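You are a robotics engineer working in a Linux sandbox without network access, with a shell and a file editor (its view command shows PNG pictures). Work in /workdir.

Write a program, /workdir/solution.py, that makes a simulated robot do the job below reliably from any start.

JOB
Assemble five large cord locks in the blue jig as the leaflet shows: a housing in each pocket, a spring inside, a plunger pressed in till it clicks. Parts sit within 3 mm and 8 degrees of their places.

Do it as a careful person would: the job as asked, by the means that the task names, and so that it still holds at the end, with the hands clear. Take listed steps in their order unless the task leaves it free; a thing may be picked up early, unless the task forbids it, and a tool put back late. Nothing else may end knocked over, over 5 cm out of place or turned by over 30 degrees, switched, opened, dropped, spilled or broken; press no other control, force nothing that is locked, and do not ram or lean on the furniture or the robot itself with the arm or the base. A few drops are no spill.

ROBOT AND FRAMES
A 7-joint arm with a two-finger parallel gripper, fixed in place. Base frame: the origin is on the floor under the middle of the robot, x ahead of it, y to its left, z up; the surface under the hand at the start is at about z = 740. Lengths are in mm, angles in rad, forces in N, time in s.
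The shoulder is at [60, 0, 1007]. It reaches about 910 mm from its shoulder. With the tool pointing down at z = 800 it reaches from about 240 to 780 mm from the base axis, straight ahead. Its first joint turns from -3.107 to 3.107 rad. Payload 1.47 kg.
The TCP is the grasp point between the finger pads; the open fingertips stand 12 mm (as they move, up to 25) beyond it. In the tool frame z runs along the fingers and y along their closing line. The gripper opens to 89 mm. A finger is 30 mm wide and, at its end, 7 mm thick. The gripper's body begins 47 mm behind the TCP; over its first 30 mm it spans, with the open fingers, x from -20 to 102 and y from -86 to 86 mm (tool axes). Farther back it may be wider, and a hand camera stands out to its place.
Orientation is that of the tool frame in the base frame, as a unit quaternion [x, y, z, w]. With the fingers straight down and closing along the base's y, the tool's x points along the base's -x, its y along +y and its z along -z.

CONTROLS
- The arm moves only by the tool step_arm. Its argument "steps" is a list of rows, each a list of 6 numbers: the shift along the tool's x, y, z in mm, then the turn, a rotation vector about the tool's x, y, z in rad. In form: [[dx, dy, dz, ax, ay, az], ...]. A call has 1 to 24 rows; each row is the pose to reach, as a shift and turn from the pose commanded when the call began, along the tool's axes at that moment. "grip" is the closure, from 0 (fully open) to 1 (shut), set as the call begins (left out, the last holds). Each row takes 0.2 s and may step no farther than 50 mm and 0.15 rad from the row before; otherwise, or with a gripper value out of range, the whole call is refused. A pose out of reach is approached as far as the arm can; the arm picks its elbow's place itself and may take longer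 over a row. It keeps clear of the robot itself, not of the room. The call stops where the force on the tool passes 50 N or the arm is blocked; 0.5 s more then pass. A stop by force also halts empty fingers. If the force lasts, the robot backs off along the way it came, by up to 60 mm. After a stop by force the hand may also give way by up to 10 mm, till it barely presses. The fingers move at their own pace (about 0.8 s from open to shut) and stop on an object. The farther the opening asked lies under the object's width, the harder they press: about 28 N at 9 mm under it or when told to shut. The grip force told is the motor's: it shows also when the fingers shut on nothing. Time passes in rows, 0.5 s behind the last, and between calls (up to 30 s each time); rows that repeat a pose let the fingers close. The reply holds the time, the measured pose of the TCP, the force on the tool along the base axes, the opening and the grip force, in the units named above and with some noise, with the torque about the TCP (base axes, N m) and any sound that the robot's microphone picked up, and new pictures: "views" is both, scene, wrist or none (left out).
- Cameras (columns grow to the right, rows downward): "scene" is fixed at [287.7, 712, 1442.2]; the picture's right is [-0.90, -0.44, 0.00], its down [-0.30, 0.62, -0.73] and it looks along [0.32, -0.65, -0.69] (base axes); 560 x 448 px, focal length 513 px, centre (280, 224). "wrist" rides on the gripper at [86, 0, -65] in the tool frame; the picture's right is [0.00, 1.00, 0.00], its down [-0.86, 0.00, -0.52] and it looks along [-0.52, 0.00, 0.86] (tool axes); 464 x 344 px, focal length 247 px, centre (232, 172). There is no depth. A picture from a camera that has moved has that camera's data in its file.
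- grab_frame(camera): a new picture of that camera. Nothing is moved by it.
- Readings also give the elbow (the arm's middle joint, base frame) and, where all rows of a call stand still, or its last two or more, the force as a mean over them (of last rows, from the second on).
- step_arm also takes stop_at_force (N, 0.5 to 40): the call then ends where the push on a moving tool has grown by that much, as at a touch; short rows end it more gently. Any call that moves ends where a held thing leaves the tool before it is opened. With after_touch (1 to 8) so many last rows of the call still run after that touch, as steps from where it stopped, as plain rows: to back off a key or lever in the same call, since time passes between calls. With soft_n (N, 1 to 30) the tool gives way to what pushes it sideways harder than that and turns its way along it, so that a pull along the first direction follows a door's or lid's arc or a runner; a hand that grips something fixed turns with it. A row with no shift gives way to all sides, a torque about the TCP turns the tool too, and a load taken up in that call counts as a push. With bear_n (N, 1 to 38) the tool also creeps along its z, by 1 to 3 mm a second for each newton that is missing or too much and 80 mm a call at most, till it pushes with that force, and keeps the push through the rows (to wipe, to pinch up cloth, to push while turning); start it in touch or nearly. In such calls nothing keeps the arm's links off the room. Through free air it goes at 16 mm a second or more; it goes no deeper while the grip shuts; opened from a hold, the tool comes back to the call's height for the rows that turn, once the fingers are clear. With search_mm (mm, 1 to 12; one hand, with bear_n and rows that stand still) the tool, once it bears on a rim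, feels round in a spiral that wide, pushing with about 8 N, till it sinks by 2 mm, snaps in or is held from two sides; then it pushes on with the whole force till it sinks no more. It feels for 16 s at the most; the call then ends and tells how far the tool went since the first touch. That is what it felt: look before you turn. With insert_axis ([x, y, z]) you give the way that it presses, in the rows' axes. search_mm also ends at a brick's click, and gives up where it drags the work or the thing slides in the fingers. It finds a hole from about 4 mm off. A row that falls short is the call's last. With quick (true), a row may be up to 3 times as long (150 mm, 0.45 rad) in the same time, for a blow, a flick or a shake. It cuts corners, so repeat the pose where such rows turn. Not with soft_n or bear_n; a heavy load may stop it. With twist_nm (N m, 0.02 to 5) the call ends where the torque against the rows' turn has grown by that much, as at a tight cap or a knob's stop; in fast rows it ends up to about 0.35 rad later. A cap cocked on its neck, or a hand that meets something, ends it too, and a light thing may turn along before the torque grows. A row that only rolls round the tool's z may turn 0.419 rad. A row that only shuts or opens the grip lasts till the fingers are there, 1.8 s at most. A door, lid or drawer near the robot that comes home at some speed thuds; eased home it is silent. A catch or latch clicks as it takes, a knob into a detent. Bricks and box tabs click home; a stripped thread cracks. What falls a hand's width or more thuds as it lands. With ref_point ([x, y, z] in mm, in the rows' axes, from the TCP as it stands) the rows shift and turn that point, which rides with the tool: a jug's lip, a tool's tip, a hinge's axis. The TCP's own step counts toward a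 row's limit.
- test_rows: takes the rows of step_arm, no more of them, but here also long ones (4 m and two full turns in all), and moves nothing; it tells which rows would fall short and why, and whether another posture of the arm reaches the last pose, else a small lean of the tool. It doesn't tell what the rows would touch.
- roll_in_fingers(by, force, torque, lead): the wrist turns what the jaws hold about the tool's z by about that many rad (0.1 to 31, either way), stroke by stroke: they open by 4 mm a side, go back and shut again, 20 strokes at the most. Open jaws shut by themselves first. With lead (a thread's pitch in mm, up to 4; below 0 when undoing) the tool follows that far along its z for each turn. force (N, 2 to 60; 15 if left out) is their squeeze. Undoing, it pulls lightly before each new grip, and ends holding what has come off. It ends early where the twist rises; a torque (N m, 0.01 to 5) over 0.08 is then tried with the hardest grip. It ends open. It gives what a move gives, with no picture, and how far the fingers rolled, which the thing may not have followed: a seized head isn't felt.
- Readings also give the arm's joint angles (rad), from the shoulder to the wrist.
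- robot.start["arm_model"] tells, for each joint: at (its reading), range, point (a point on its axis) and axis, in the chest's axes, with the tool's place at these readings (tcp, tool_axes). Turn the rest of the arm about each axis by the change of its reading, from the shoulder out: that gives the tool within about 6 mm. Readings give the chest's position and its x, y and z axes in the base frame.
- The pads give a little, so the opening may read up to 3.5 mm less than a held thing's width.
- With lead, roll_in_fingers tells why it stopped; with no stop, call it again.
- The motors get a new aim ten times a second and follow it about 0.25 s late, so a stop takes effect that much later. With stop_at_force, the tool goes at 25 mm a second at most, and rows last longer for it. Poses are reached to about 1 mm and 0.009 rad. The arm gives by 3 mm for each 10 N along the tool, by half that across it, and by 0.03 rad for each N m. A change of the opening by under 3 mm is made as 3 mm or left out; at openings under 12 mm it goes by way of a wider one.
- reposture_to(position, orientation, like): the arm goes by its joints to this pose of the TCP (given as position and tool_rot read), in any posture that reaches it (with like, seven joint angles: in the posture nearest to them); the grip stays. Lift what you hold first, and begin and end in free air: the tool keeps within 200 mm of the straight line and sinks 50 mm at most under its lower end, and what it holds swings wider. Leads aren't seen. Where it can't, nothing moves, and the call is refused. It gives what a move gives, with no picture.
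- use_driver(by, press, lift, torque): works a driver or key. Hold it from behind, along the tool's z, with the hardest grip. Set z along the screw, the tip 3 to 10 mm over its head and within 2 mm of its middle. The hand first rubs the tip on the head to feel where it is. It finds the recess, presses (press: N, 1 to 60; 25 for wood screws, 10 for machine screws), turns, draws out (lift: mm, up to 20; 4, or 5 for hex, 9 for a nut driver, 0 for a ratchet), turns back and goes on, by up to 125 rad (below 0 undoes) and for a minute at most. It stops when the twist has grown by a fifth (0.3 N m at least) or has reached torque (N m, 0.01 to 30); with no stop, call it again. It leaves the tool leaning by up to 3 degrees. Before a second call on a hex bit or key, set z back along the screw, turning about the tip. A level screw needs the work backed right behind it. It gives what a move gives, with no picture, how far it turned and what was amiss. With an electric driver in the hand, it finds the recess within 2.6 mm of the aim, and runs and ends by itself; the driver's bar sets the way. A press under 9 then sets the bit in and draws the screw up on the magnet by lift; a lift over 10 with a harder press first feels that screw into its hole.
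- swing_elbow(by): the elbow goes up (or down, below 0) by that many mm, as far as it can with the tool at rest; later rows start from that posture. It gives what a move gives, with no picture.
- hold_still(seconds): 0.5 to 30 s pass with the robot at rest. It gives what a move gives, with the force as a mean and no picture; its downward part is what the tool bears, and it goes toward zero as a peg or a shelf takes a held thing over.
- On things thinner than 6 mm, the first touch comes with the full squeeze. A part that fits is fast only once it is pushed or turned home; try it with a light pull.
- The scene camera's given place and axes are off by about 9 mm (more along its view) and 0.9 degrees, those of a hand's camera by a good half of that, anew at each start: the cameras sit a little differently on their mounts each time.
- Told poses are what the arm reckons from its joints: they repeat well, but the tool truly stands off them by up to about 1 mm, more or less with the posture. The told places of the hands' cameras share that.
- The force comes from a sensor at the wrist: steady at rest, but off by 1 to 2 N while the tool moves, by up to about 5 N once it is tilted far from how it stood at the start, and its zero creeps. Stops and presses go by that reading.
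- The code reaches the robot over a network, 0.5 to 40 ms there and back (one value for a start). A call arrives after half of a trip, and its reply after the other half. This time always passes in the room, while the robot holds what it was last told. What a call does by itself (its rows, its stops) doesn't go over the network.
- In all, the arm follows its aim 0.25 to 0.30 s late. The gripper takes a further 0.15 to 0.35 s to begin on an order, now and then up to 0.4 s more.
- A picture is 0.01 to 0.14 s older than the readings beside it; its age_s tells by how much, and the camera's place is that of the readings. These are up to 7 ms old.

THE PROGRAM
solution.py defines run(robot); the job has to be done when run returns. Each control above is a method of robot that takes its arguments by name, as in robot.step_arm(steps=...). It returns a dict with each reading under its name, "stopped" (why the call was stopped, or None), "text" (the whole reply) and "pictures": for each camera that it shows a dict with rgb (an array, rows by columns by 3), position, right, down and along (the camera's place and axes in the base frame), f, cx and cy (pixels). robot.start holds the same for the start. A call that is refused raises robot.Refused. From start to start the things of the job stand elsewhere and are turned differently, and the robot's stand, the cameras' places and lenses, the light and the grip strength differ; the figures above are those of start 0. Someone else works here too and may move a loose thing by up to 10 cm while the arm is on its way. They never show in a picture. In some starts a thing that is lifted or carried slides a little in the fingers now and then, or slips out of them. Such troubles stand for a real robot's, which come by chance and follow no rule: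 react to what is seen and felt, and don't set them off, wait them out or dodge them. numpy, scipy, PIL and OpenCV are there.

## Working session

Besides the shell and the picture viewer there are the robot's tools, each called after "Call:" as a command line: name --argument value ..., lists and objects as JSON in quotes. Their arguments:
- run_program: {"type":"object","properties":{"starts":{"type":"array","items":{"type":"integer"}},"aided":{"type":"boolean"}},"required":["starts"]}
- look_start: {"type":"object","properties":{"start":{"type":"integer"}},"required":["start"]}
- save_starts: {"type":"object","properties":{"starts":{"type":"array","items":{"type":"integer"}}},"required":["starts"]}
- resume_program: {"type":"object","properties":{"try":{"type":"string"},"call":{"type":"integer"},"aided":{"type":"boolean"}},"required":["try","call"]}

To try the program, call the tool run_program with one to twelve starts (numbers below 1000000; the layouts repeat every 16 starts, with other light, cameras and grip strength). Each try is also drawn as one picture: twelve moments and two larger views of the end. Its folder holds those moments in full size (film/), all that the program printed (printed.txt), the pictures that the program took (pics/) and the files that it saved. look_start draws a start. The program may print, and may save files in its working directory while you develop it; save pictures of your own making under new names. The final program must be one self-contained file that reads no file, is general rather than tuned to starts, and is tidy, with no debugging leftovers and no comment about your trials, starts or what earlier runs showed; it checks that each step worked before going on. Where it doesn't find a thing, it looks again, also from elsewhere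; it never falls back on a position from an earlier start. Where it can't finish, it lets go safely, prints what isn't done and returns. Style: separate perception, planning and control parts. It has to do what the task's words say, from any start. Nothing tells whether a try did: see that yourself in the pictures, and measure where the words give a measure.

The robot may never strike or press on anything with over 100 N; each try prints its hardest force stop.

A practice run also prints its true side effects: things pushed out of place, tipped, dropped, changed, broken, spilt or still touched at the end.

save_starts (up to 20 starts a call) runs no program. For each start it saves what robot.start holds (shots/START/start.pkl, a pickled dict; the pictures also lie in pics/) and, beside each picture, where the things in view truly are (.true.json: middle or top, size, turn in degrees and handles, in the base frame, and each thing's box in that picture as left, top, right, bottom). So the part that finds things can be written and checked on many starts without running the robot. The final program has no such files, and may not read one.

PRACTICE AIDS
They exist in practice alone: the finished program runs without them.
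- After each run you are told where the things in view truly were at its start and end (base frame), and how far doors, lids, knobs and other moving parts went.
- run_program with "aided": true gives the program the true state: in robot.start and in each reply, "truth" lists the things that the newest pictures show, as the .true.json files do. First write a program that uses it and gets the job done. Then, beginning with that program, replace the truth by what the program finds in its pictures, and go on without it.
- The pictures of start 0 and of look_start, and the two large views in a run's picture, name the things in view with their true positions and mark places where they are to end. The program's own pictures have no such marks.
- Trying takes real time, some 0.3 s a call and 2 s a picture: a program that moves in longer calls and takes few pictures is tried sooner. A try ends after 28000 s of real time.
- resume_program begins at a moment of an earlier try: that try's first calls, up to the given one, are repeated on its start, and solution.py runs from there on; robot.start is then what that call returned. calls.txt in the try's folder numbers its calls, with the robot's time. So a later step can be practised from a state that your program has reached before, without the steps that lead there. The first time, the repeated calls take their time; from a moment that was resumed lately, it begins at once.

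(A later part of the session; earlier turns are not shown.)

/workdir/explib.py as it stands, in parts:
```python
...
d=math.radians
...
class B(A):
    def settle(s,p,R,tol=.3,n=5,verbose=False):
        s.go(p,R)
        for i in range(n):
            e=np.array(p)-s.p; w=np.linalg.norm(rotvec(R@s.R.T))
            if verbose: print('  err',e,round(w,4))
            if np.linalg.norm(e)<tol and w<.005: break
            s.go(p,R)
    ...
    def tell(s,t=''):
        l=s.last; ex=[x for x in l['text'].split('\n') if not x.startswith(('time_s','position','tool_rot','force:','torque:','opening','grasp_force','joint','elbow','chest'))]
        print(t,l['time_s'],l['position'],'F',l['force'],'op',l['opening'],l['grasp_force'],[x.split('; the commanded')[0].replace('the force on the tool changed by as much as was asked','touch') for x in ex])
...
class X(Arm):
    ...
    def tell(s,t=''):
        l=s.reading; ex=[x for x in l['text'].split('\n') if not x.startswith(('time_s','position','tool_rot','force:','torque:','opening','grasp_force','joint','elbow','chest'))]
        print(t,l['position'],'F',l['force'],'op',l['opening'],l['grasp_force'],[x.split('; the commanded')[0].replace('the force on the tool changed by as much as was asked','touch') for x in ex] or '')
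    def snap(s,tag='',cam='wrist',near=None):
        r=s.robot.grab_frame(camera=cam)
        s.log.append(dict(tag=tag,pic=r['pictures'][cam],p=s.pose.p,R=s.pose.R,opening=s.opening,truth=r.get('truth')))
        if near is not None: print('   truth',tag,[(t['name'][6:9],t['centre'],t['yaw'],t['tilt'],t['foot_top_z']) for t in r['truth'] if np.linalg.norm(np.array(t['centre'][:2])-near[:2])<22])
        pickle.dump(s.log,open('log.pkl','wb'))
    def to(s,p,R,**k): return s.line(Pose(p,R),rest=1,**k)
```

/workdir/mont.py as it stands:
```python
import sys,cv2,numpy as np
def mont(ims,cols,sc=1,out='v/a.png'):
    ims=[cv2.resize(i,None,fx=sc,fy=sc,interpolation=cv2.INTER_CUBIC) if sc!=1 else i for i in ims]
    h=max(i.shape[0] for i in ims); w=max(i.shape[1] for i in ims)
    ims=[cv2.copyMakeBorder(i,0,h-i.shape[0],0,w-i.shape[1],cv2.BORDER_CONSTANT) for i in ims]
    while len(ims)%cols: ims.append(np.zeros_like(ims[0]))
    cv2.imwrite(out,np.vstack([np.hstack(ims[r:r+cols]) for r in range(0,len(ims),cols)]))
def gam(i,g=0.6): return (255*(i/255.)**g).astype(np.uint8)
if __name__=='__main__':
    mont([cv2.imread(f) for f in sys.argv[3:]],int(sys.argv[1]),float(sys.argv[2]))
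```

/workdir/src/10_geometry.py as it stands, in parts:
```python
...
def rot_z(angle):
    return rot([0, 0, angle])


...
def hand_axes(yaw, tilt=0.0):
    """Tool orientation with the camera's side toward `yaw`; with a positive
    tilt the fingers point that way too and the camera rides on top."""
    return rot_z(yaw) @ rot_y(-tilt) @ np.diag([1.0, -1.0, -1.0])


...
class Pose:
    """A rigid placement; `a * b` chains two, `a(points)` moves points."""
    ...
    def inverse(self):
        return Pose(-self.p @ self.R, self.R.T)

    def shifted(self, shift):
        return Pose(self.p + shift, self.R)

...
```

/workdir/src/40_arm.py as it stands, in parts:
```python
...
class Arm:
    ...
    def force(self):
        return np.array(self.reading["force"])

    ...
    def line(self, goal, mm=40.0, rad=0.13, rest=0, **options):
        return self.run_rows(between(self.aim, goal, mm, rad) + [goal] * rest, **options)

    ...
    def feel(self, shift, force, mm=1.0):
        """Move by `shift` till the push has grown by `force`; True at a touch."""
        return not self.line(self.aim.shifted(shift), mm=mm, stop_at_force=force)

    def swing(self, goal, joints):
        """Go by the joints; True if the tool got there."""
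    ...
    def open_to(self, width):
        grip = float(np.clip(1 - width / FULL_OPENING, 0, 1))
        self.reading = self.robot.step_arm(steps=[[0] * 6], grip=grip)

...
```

```bash
cd /workdir
cat > solution.py <<'E'
import sys
sys.path.insert(0,'/workdir')
from explib import *
def run(robot):
    a=X(robot)
    J=Pose([640.2,181.1,762],rot_z(1.567-math.pi/2))
    for k,(x,y,yaw) in zip((0,1),((553.2,213.2,d(116)),(530.1,149.3,math.pi-.02))):
        P=J([0,46*k,0]); R=hand_axes(yaw,d(-40)); h=np.array([math.cos(yaw),math.sin(yaw),0])
        part=Pose([x,y,744.4],np.c_[np.cross(UP,h),UP,h])
        p=np.array([x,y,741])+h*(15.5-2)-R@[15.5,0,25]
        print(a.swing(Pose(p+[0,0,120],R),np.array([0.3,0.3,0,2,0,1,0.3-yaw])),a.joints)
        a.open_to(24); a.to(p+[0,0,15],R); a.settle(); a.snap('pre'); a.to(p,R); a.tell('down'); a.open_to(3); a.tell('grasp'); G=part.inverse()*a.pose; a.snap('grasp')
        a.to(p+[0,0,100],R); a.snap('hold',near=np.array([x,y]))
        goal=Pose([P[0],P[1],782+15.5+3],rot_z(-math.pi/2-.004)); 
        if (goal*G).R[0,2]<0: goal=Pose(goal.p,rot_z(math.pi/2-.004))
        T=goal*G; print(T.p,T.R)
        print(a.swing(T.shifted([0,0,90]),np.array([0.3,0.3,0,2,0,-.3,0])),a.joints)
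        a.to(T.p+[0,0,20],T.R); a.snap('over',near=P); a.to(T.p,T.R); a.settle(); a.snap('over',near=P); a.tell('over')
        a.feel([0,0,-22],3); a.tell('touch'); print((a.pose*G.inverse()).p); a.snap('in',near=P); a.snap('s','scene')
        a.open_to(22); a.tell('open'); a.snap('rel',near=P); a.to(a.aim.p+[0,0,60],T.R); a.snap('done',near=P)
        R=hand_axes(0); a.to([*P[:2],870],R); a.open_to(0); a.to([*P[:2],826],R); a.settle()
        a.feel([0,0,-20],2); a.tell('top')
        for i in range(9):
            a.line(a.aim.shifted([0,0,-1.2]),rest=2); a.tell('press')
            if a.force[2]>30: break
        a.to([*P[:2],860],R); a.open_to(40); a.snap('pressed',near=P)
    a.to([500,180,900],hand_axes(0))
E
```

```text
(no output)
```

Call:
resume_program --try "006_start0" --call 66 --aided true

```text
start 0: the program ran to its end; ended at 187 s after 80 calls; force stops 0; side effects: none; picture: runs/007_start0/film.png
truly, at the start (base frame, mm): large housing middle [492.0, 71.0, 758.0], turned 52.0 degrees; large spring middle [754.0, 102.0, 749.0], turned 151.0 degrees; large housing middle [484.0, 295.0, 758.0], turned 137.0 degrees; large spring middle [638.0, 375.0, 749.0], turned 58.0 degrees; large housing middle [588.0, 309.0, 758.0], turned 100.0 degrees; large housing middle [703.0, 27.0, 758.0], turned -2.0 degrees; large spring middle [764.0, 246.0, 749.0], turned 167.0 degrees; large housing middle [470.0, -10.0, 758.0], turned 133.0 degrees; large spring middle [551.0, 52.0, 749.0], turned -86.0 degrees; large plunger middle [575.0, 383.0, 745.0], turned -145.0 degrees; large plunger middle [544.0, -53.0, 745.0], turned -98.0 degrees; large plunger middle [690.0, 128.0, 745.0], turned 165.0 degrees; large plunger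 middle [553.0, 212.0, 745.0], turned -154.0 degrees; large plunger middle [530.0, 148.0, 745.0], turned -91.0 degrees; press nest middle [560.0, -180.0, 753.0], turned -90.0 degrees; press nest middle [550.0, -120.0, 753.0], turned -90.0 degrees
truly, at the end (base frame, mm): large housing middle [640.0, 180.0, 764.0], turned 90.0 degrees; large spring middle [754.0, 102.0, 749.0], turned 151.0 degrees; large housing middle [640.0, 226.0, 764.0], turned 90.0 degrees; large housing middle [588.0, 309.0, 758.0], turned 100.0 degrees; large housing middle [703.0, 27.0, 758.0], turned -2.0 degrees; large housing middle [470.0, -10.0, 758.0], turned 133.0 degrees; large plunger middle [575.0, 383.0, 745.0], turned -145.0 degrees; large plunger middle [544.0, -53.0, 745.0], turned -98.0 degrees; large plunger middle [690.0, 128.0, 745.0], turned 165.0 degrees; large plunger middle [640.0, 180.0, 779.0], turned 90.0 degrees; large plunger middle [640.0, 226.0, 779.0], turned 90.0 degrees; spring peg bar middle [730.0, 225.0, 749.0], turned -90.0 degrees; plunger holder middle [790.0, 135.0, 746.0], turned -90.0 degrees; stop collar middle [690.0, -120.0, 750.0], turned -90.0 degrees; blue sample lock middle [725.0, 459.0, 749.0], turned -83.0 degrees; press nest middle [560.0, -180.0, 753.0], turned -90.0 degrees
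, 180.0, 764.0], 90.0, 0, [746.0, 782.0]), ('plu', [640.0, 180.0, 779.0], 90.0, 0, [763.0, 794.0])]
True [-1.06 -0.33  1.31  2.64 -0.78 -0.12 -1.96]
down [512.5, 149.8, 770.0] F [-0.1, 0.0, 0.7] op 24.1 0.0 
grasp [512.5, 149.9, 770.1] F [0.2, -0.2, 1.0] op 13.7 24.6 ['mean force: [0.11, -0.22, 0.81]']
   truth hold [('plu', [530.0, 149.0, 845.0], -92.0, 90, [840.0, 850.0])]
[614.67 226.95 818.11] [[ 0.64 -0.01  0.77]
 [-0.01 -1.   -0.01]
 [ 0.77  0.   -0.64]]
True [ 1.47  0.58 -0.89  2.18  1.16 -0.18 -0.39]
   truth over [('hou', [640.0, 226.0, 764.0], 90.0, 0, [746.0, 782.0]), ('plu', [640.0, 227.0, 821.0], 90.0, 1, [805.0, 836.0])]
   truth over [('hou', [640.0, 226.0, 764.0], 90.0, 0, [746.0, 782.0]), ('plu', [640.0, 227.0, 800.0], 90.0, 1, [785.0, 816.0])]
over [614.2, 227.1, 817.4] F [0.0, -0.3, 0.8] op 13.7 24.5 
touch [614.4, 226.8, 798.8] F [-0.2, -0.5, 1.4] op 13.7 24.0 ['stopped in row 22: touch']
[640.08 227.09 781.16]
   truth in [('hou', [640.0, 226.0, 764.0], 90.0, 0, [746.0, 782.0]), ('plu', [640.0, 227.0, 782.0], 90.0, 1, [766.0, 797.0])]
open [614.5, 226.8, 798.8] F [-0.1, -0.3, 0.8] op 22.4 0.0 ['mean force: [-0.02, -0.34, 0.96]']
   truth rel [('hou', [641.0, 226.0, 764.0], 90.0, 0, [746.0, 782.0]), ('plu', [641.0, 226.0, 779.0], 90.0, 0, [763.0, 794.0])]
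   truth done [('hou', [641.0, 226.0, 764.0], 90.0, 0, [746.0, 782.0]), ('plu', [641.0, 226.0, 779.0], 90.0, 0, [763.0, 794.0])]
top [640.8, 227.7, 818.5] F [0.1, 0.2, 0.9] op 0.0 22.9 ['stopped in row 10: touch']
press [640.5, 227.3, 818.4] F [0.2, 0.3, 2.5] op 0.0 21.9 ['mean force: [0.18, 0.25, 2.1]']
press [640.8, 227.4, 818.3] F [0.0, 0.3, 4.0] op 0.0 22.0 ['mean force: [-0.04, 0.23, 3.97]']
press [640.9, 227.3, 818.1] F [0.0, 0.2, 5.5] op 0.0 22.3 ['mean force: [-0.33, 0.16, 5.52]']
press [641.0, 227.2, 818.1] F [-0.2, 0.2, 6.6] op 0.0 22.5 ['mean force: [-0.23, 0.28, 6.69]']
press [641.5, 227.3, 817.9] F [-1.0, 0.3, 9.4] op 0.0 22.2 ['mean force: [-0.9, 0.24, 9.25]']
press [641.8, 227.5, 817.8] F [-1.9, 0.1, 11.1] op 0.0 22.1 ['mean force: [-1.89, 0.07, 10.97]']
press [642.2, 227.5, 817.9] F [-2.6, 0.0, 12.7] op 0.0 21.7 ['mean force: [-2.75, -0.05, 12.75]']
press [642.1, 227.5, 817.8] F [-2.4, 0.3, 13.8] op 0.0 22.3 ['mean force: [-2.39, 0.22, 13.83]']
press [642.2, 227.5, 817.8] F [-2.9, 0.0, 15.4] op 0.0 21.7 ['mean force: [-2.94, 0.09, 15.32]']
   truth pressed [('hou', [640.0, 226.0, 764.0], 90.0, 0, [746.0, 782.0]), ('plu', [640.0, 226.0, 779.0], 90.0, 0, [763.0, 794.0])]
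```

```bash
cd /workdir; head -28 runs/007_start0/printed.txt | tail -22| cut -c1-200; python3 - <<'E'
import pickle,cv2
from mont import *
L=pickle.load(open('runs/007_start0/log.pkl','rb'))
L0=pickle.load(open('runs/006_start0/log.pkl','rb'))
g=lambda l:gam(l['pic']['rgb'][:,:,::-1],.6)[100:300,152:312]
print([l['tag'] for l in L0],[l['tag'] for l in L])
mont([g(L0[i]) for i in (0,1,2,6,7,9)]+[g(L[i]) for i in (1,2,3,5,8,9)],6,1.8,'v/a.png')
E
```

```text
 [ 0.76 -0.   -0.64]]
True [ 1.2   0.39 -0.67  2.3   0.92 -0.32 -0.32]
   truth over [('hou', [640.0, 180.0, 764.0], 90.0, 0, [746.0, 782.0]), ('spr', [640.0, 179.0, 758.0], -58.0, 0, [749.0, 767.0]), ('plu', [640.0, 181.0, 819.0], 89.0, 1, [804.0, 835.0])]
   truth over [('hou', [640.0, 180.0, 764.0], 90.0, 0, [746.0, 782.0]), ('spr', [640.0, 179.0, 758.0], -58.0, 0, [749.0, 767.0]), ('plu', [640.0, 181.0, 800.0], 89.0, 0, [785.0, 816.0])]
over [613.9, 181.2, 818.6] F [0.1, -0.3, 0.8] op 13.7 27.8 
touch [614.2, 180.9, 798.4] F [0.0, -0.4, 1.1] op 13.7 27.8 ['stopped in row 22: touch']
[640.27 181.34 780.33]
   truth in [('hou', [641.0, 180.0, 764.0], 90.0, 1, [746.0, 782.0]), ('spr', [640.0, 180.0, 758.0], -57.0, 1, [749.0, 767.0]), ('plu', [640.0, 181.0, 780.0], 89.0, 0, [764.0, 795.0])]
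open [614.2, 180.9, 798.4] F [0.2, -0.3, 0.8] op 22.4 0.0 ['mean force: [0.15, -0.34, 0.85]']
   truth rel [('hou', [641.0, 180.0, 764.0], 90.0, 0, [746.0, 782.0]), ('plu', [640.0, 180.0, 779.0], 89.0, 0, [763.0, 794.0])]
   truth done [('hou', [641.0, 180.0, 764.0], 90.0, 0, [746.0, 782.0]), ('plu', [640.0, 180.0, 779.0], 89.0, 0, [763.0, 794.0])]
top [640.6, 180.8, 818.3] F [0.1, 0.3, 1.0] op 0.0 22.1 ['stopped in row 10: touch']
press [640.6, 180.9, 818.1] F [0.0, 0.2, 2.5] op 0.0 21.7 ['mean force: [-0.01, 0.17, 2.21]']
press [640.8, 180.9, 818.0] F [-0.3, 0.2, 4.1] op 0.0 21.9 ['mean force: [-0.31, 0.14, 4.19]']
press [640.3, 181.2, 817.9] F [0.2, 0.0, 5.3] op 0.0 21.5 ['mean force: [0.24, -0.09, 5.25]']
press [641.1, 181.2, 817.9] F [-0.7, -0.2, 7.0] op 0.0 22.3 ['mean force: [-0.83, -0.1, 6.9]']
press [641.4, 181.4, 818.0] F [-1.1, -0.5, 9.7] op 0.0 22.3 ['mean force: [-1.07, -0.1, 8.95]']
press [641.7, 181.2, 818.0] F [-2.1, -0.1, 11.6] op 0.0 21.4 ['mean force: [-2.22, -0.15, 11.41]']
press [641.5, 181.3, 817.9] F [-1.5, -0.2, 12.6] op 0.0 22.3 ['mean force: [-1.45, -0.31, 12.57]']
press [641.8, 181.4, 817.9] F [-2.1, -0.3, 14.3] op 0.0 22.3 ['mean force: [-2.93, -0.36, 14.5]']
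press [641.9, 181.3, 817.8] F [-3.2, 0.1, 15.8] op 0.0 22.3 ['mean force: [-3.22, 0.08, 15.84]']
   truth pressed [('hou', [640.0, 180.0, 764.0], 90.0, 0, [746.0, 782.0]), ('plu', [640.0, 180.0, 779.0], 90.0, 0, [763.0, 794.0])]
['hold', 'over', 'done', 'hold', 'over', 'done', 'hold', 'over', 'done', 'top', 'hold', 'over', 'done', 'top'] ['pre', 'grasp', 'hold', 'over', 'over', 'in', 's', 'rel', 'done', 'pressed', 'pre', 'grasp', 'hold', 'over', 'over', 'in', 's', 'rel', 'done', 'pressed']
```

View /workdir/v/a.png

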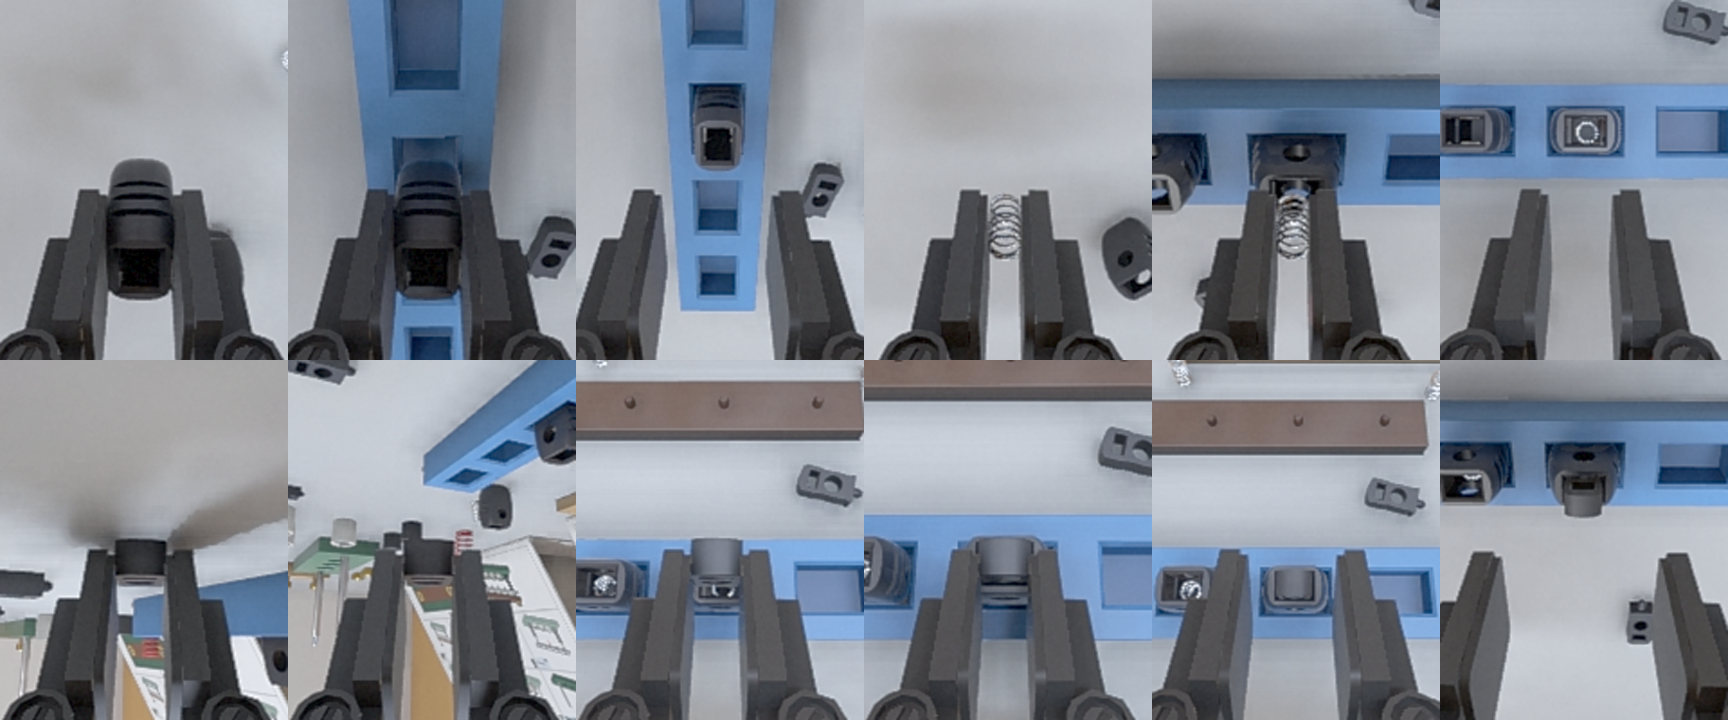

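```bash
cd /workdir; tail -1 runs/007_start0/calls.txt
cat > solution.py <<'E'
import sys
sys.path.insert(0,'/workdir')
from explib import *
def run(robot):
    a=X(robot)
    J=Pose([640.2,181.1,762],rot_z(1.567-math.pi/2))
    for k in (0,1):
        P=J([0,46*k,0])
        R=hand_axes(0); a.to([*P[:2],870],R); a.open_to(0); a.to([*P[:2],826],R); a.settle()
        a.feel([0,0,-20],2); a.tell('top')
        if k==0:
          for i in range(14):
            a.line(a.aim.shifted([0,0,-2.5 if i else -10]),rest=1); a.tell('press')
            if a.force[2]>36: break
        else:
            for f in (20,30):
                a.reading=robot.step_arm(steps=[[0]*6]*15,bear_n=f); a.tell('bear'); print(a.reading.keys())
            a.aim=a.pose
        a.to([*P[:2],826],R); a.feel([0,0,-20],2); a.tell('top')
        a.to([*P[:2],860],R); a.open_to(40); a.snap('pressed',near=P)
    a.to([500,180,900],hand_axes(0))
E
```

```text
146 186.9 s step_arm
```

Call:
resume_program --try "007_start0" --call 146 --aided true

```text
start 0: the program ran to its end; ended at 229 s after 31 calls; force stops 0; side effects: none; picture: runs/008_start0/film.png
truly, at the start (base frame, mm): large housing middle [492.0, 71.0, 758.0], turned 52.0 degrees; large spring middle [754.0, 102.0, 749.0], turned 151.0 degrees; large housing middle [484.0, 295.0, 758.0], turned 137.0 degrees; large spring middle [638.0, 375.0, 749.0], turned 58.0 degrees; large housing middle [588.0, 309.0, 758.0], turned 100.0 degrees; large housing middle [703.0, 27.0, 758.0], turned -2.0 degrees; large spring middle [764.0, 246.0, 749.0], turned 167.0 degrees; large housing middle [470.0, -10.0, 758.0], turned 133.0 degrees; large spring middle [551.0, 52.0, 749.0], turned -86.0 degrees; large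 plunger middle [575.0, 383.0, 745.0], turned -145.0 degrees; large plunger middle [544.0, -53.0, 745.0], turned -98.0 degrees; large plunger middle [690.0, 128.0, 745.0], turned 165.0 degrees; large plunger middle [553.0, 212.0, 745.0], turned -154.0 degrees; large plunger middle [530.0, 148.0, 745.0], turned -91.0 degrees; press nest middle [560.0, -180.0, 753.0], turned -90.0 degrees; press nest middle [550.0, -120.0, 753.0], turned -90.0 degrees
truly, at the end (base frame, mm): large housing middle [640.0, 180.0, 764.0], turned 90.0 degrees; large spring middle [754.0, 102.0, 749.0], turned 151.0 degrees; large housing middle [640.0, 226.0, 764.0], turned 90.0 degrees; large housing middle [588.0, 309.0, 758.0], turned 100.0 degrees; large housing middle [703.0, 27.0, 758.0], turned -2.0 degrees; large housing middle [470.0, -10.0, 758.0], turned 133.0 degrees; large plunger middle [575.0, 383.0, 745.0], turned -145.0 degrees; large plunger middle [544.0, -53.0, 745.0], turned -98.0 degrees; large plunger middle [690.0, 128.0, 745.0], turned 165.0 degrees; large plunger middle [640.0, 180.0, 778.0], turned 90.0 degrees; large plunger middle [640.0, 226.0, 778.0], turned 90.0 degrees; spring peg bar middle [730.0, 225.0, 749.0], turned -90.0 degrees; plunger holder middle [790.0, 135.0, 746.0], turned -90.0 degrees; stop collar middle [690.0, -120.0, 750.0], turned -90.0 degrees; blue sample lock middle [725.0, 459.0, 749.0], turned -83.0 degrees; press nest middle [560.0, -180.0, 753.0], turned -90.0 degrees
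top [640.4, 181.3, 818.4] F [0.0, 0.1, 0.8] op 0.0 23.2 ['stopped in row 10: touch']
press [642.2, 181.5, 817.8] F [-2.4, 0.3, 14.3] op 0.0 21.5 
press [642.5, 181.8, 817.7] F [-4.1, -0.4, 18.0] op 0.0 21.9 
press [642.9, 182.0, 817.7] F [-5.5, -0.7, 21.5] op 0.0 22.0 
press [643.7, 182.0, 816.8] F [-5.9, -0.8, 25.2] op 0.0 21.9 ['heard: snap']
press [644.2, 181.9, 816.7] F [-6.7, -0.6, 27.2] op 0.0 21.9 
press [645.2, 182.0, 816.9] F [-6.7, -0.2, 31.1] op 0.0 22.3 
press [646.2, 182.1, 817.1] F [-5.8, -0.6, 34.5] op 0.0 21.9 
press [647.6, 182.1, 817.4] F [-4.9, -0.3, 36.7] op 0.0 22.1 
top [640.1, 181.1, 817.1] F [0.0, 0.1, 2.0] op 0.0 21.9 ['stopped in row 3: touch']
   truth pressed [('hou', [640.0, 180.0, 764.0], 90.0, 0, [746.0, 782.0]), ('plu', [640.0, 180.0, 778.0], 90.0, 0, [762.0, 793.0])]
top [640.4, 227.2, 818.5] F [0.0, 0.3, 1.0] op 0.0 22.6 ['stopped in row 10: touch']
bear [642.7, 228.0, 817.6] F [-4.4, -0.6, 20.0] op 0.0 22.0 ['mean force: [-4.34, -0.49, 17.95]']
dict_keys(['stopped', 'text', 'time_s', 'position', 'tool_rot', 'force', 'mean force', 'torque', 'opening', 'grasp_force', 'joint angles', 'elbow', "joints allow a turn about the tool's z of", 'chest position', 'chest axes', 'truth', 'pictures'])
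bear [645.6, 227.8, 817.2] F [-3.5, -0.6, 29.8] op 0.0 21.7 ['mean force: [-5.29, -0.61, 28.68]', 'heard: snap']
dict_keys(['stopped', 'text', 'time_s', 'position', 'tool_rot', 'force', 'mean force', 'torque', 'opening', 'grasp_force', 'joint angles', 'elbow', "joints allow a turn about the tool's z of", 'chest position', 'chest axes', 'heard', 'truth', 'pictures'])
top [639.6, 226.8, 817.2] F [-0.4, 0.4, 1.8] op 0.0 22.2 ['stopped in row 2: touch']
   truth pressed [('hou', [640.0, 226.0, 764.0], 90.0, 0, [746.0, 782.0]), ('plu', [640.0, 226.0, 778.0], 90.0, 0, [762.0, 793.0])]
```

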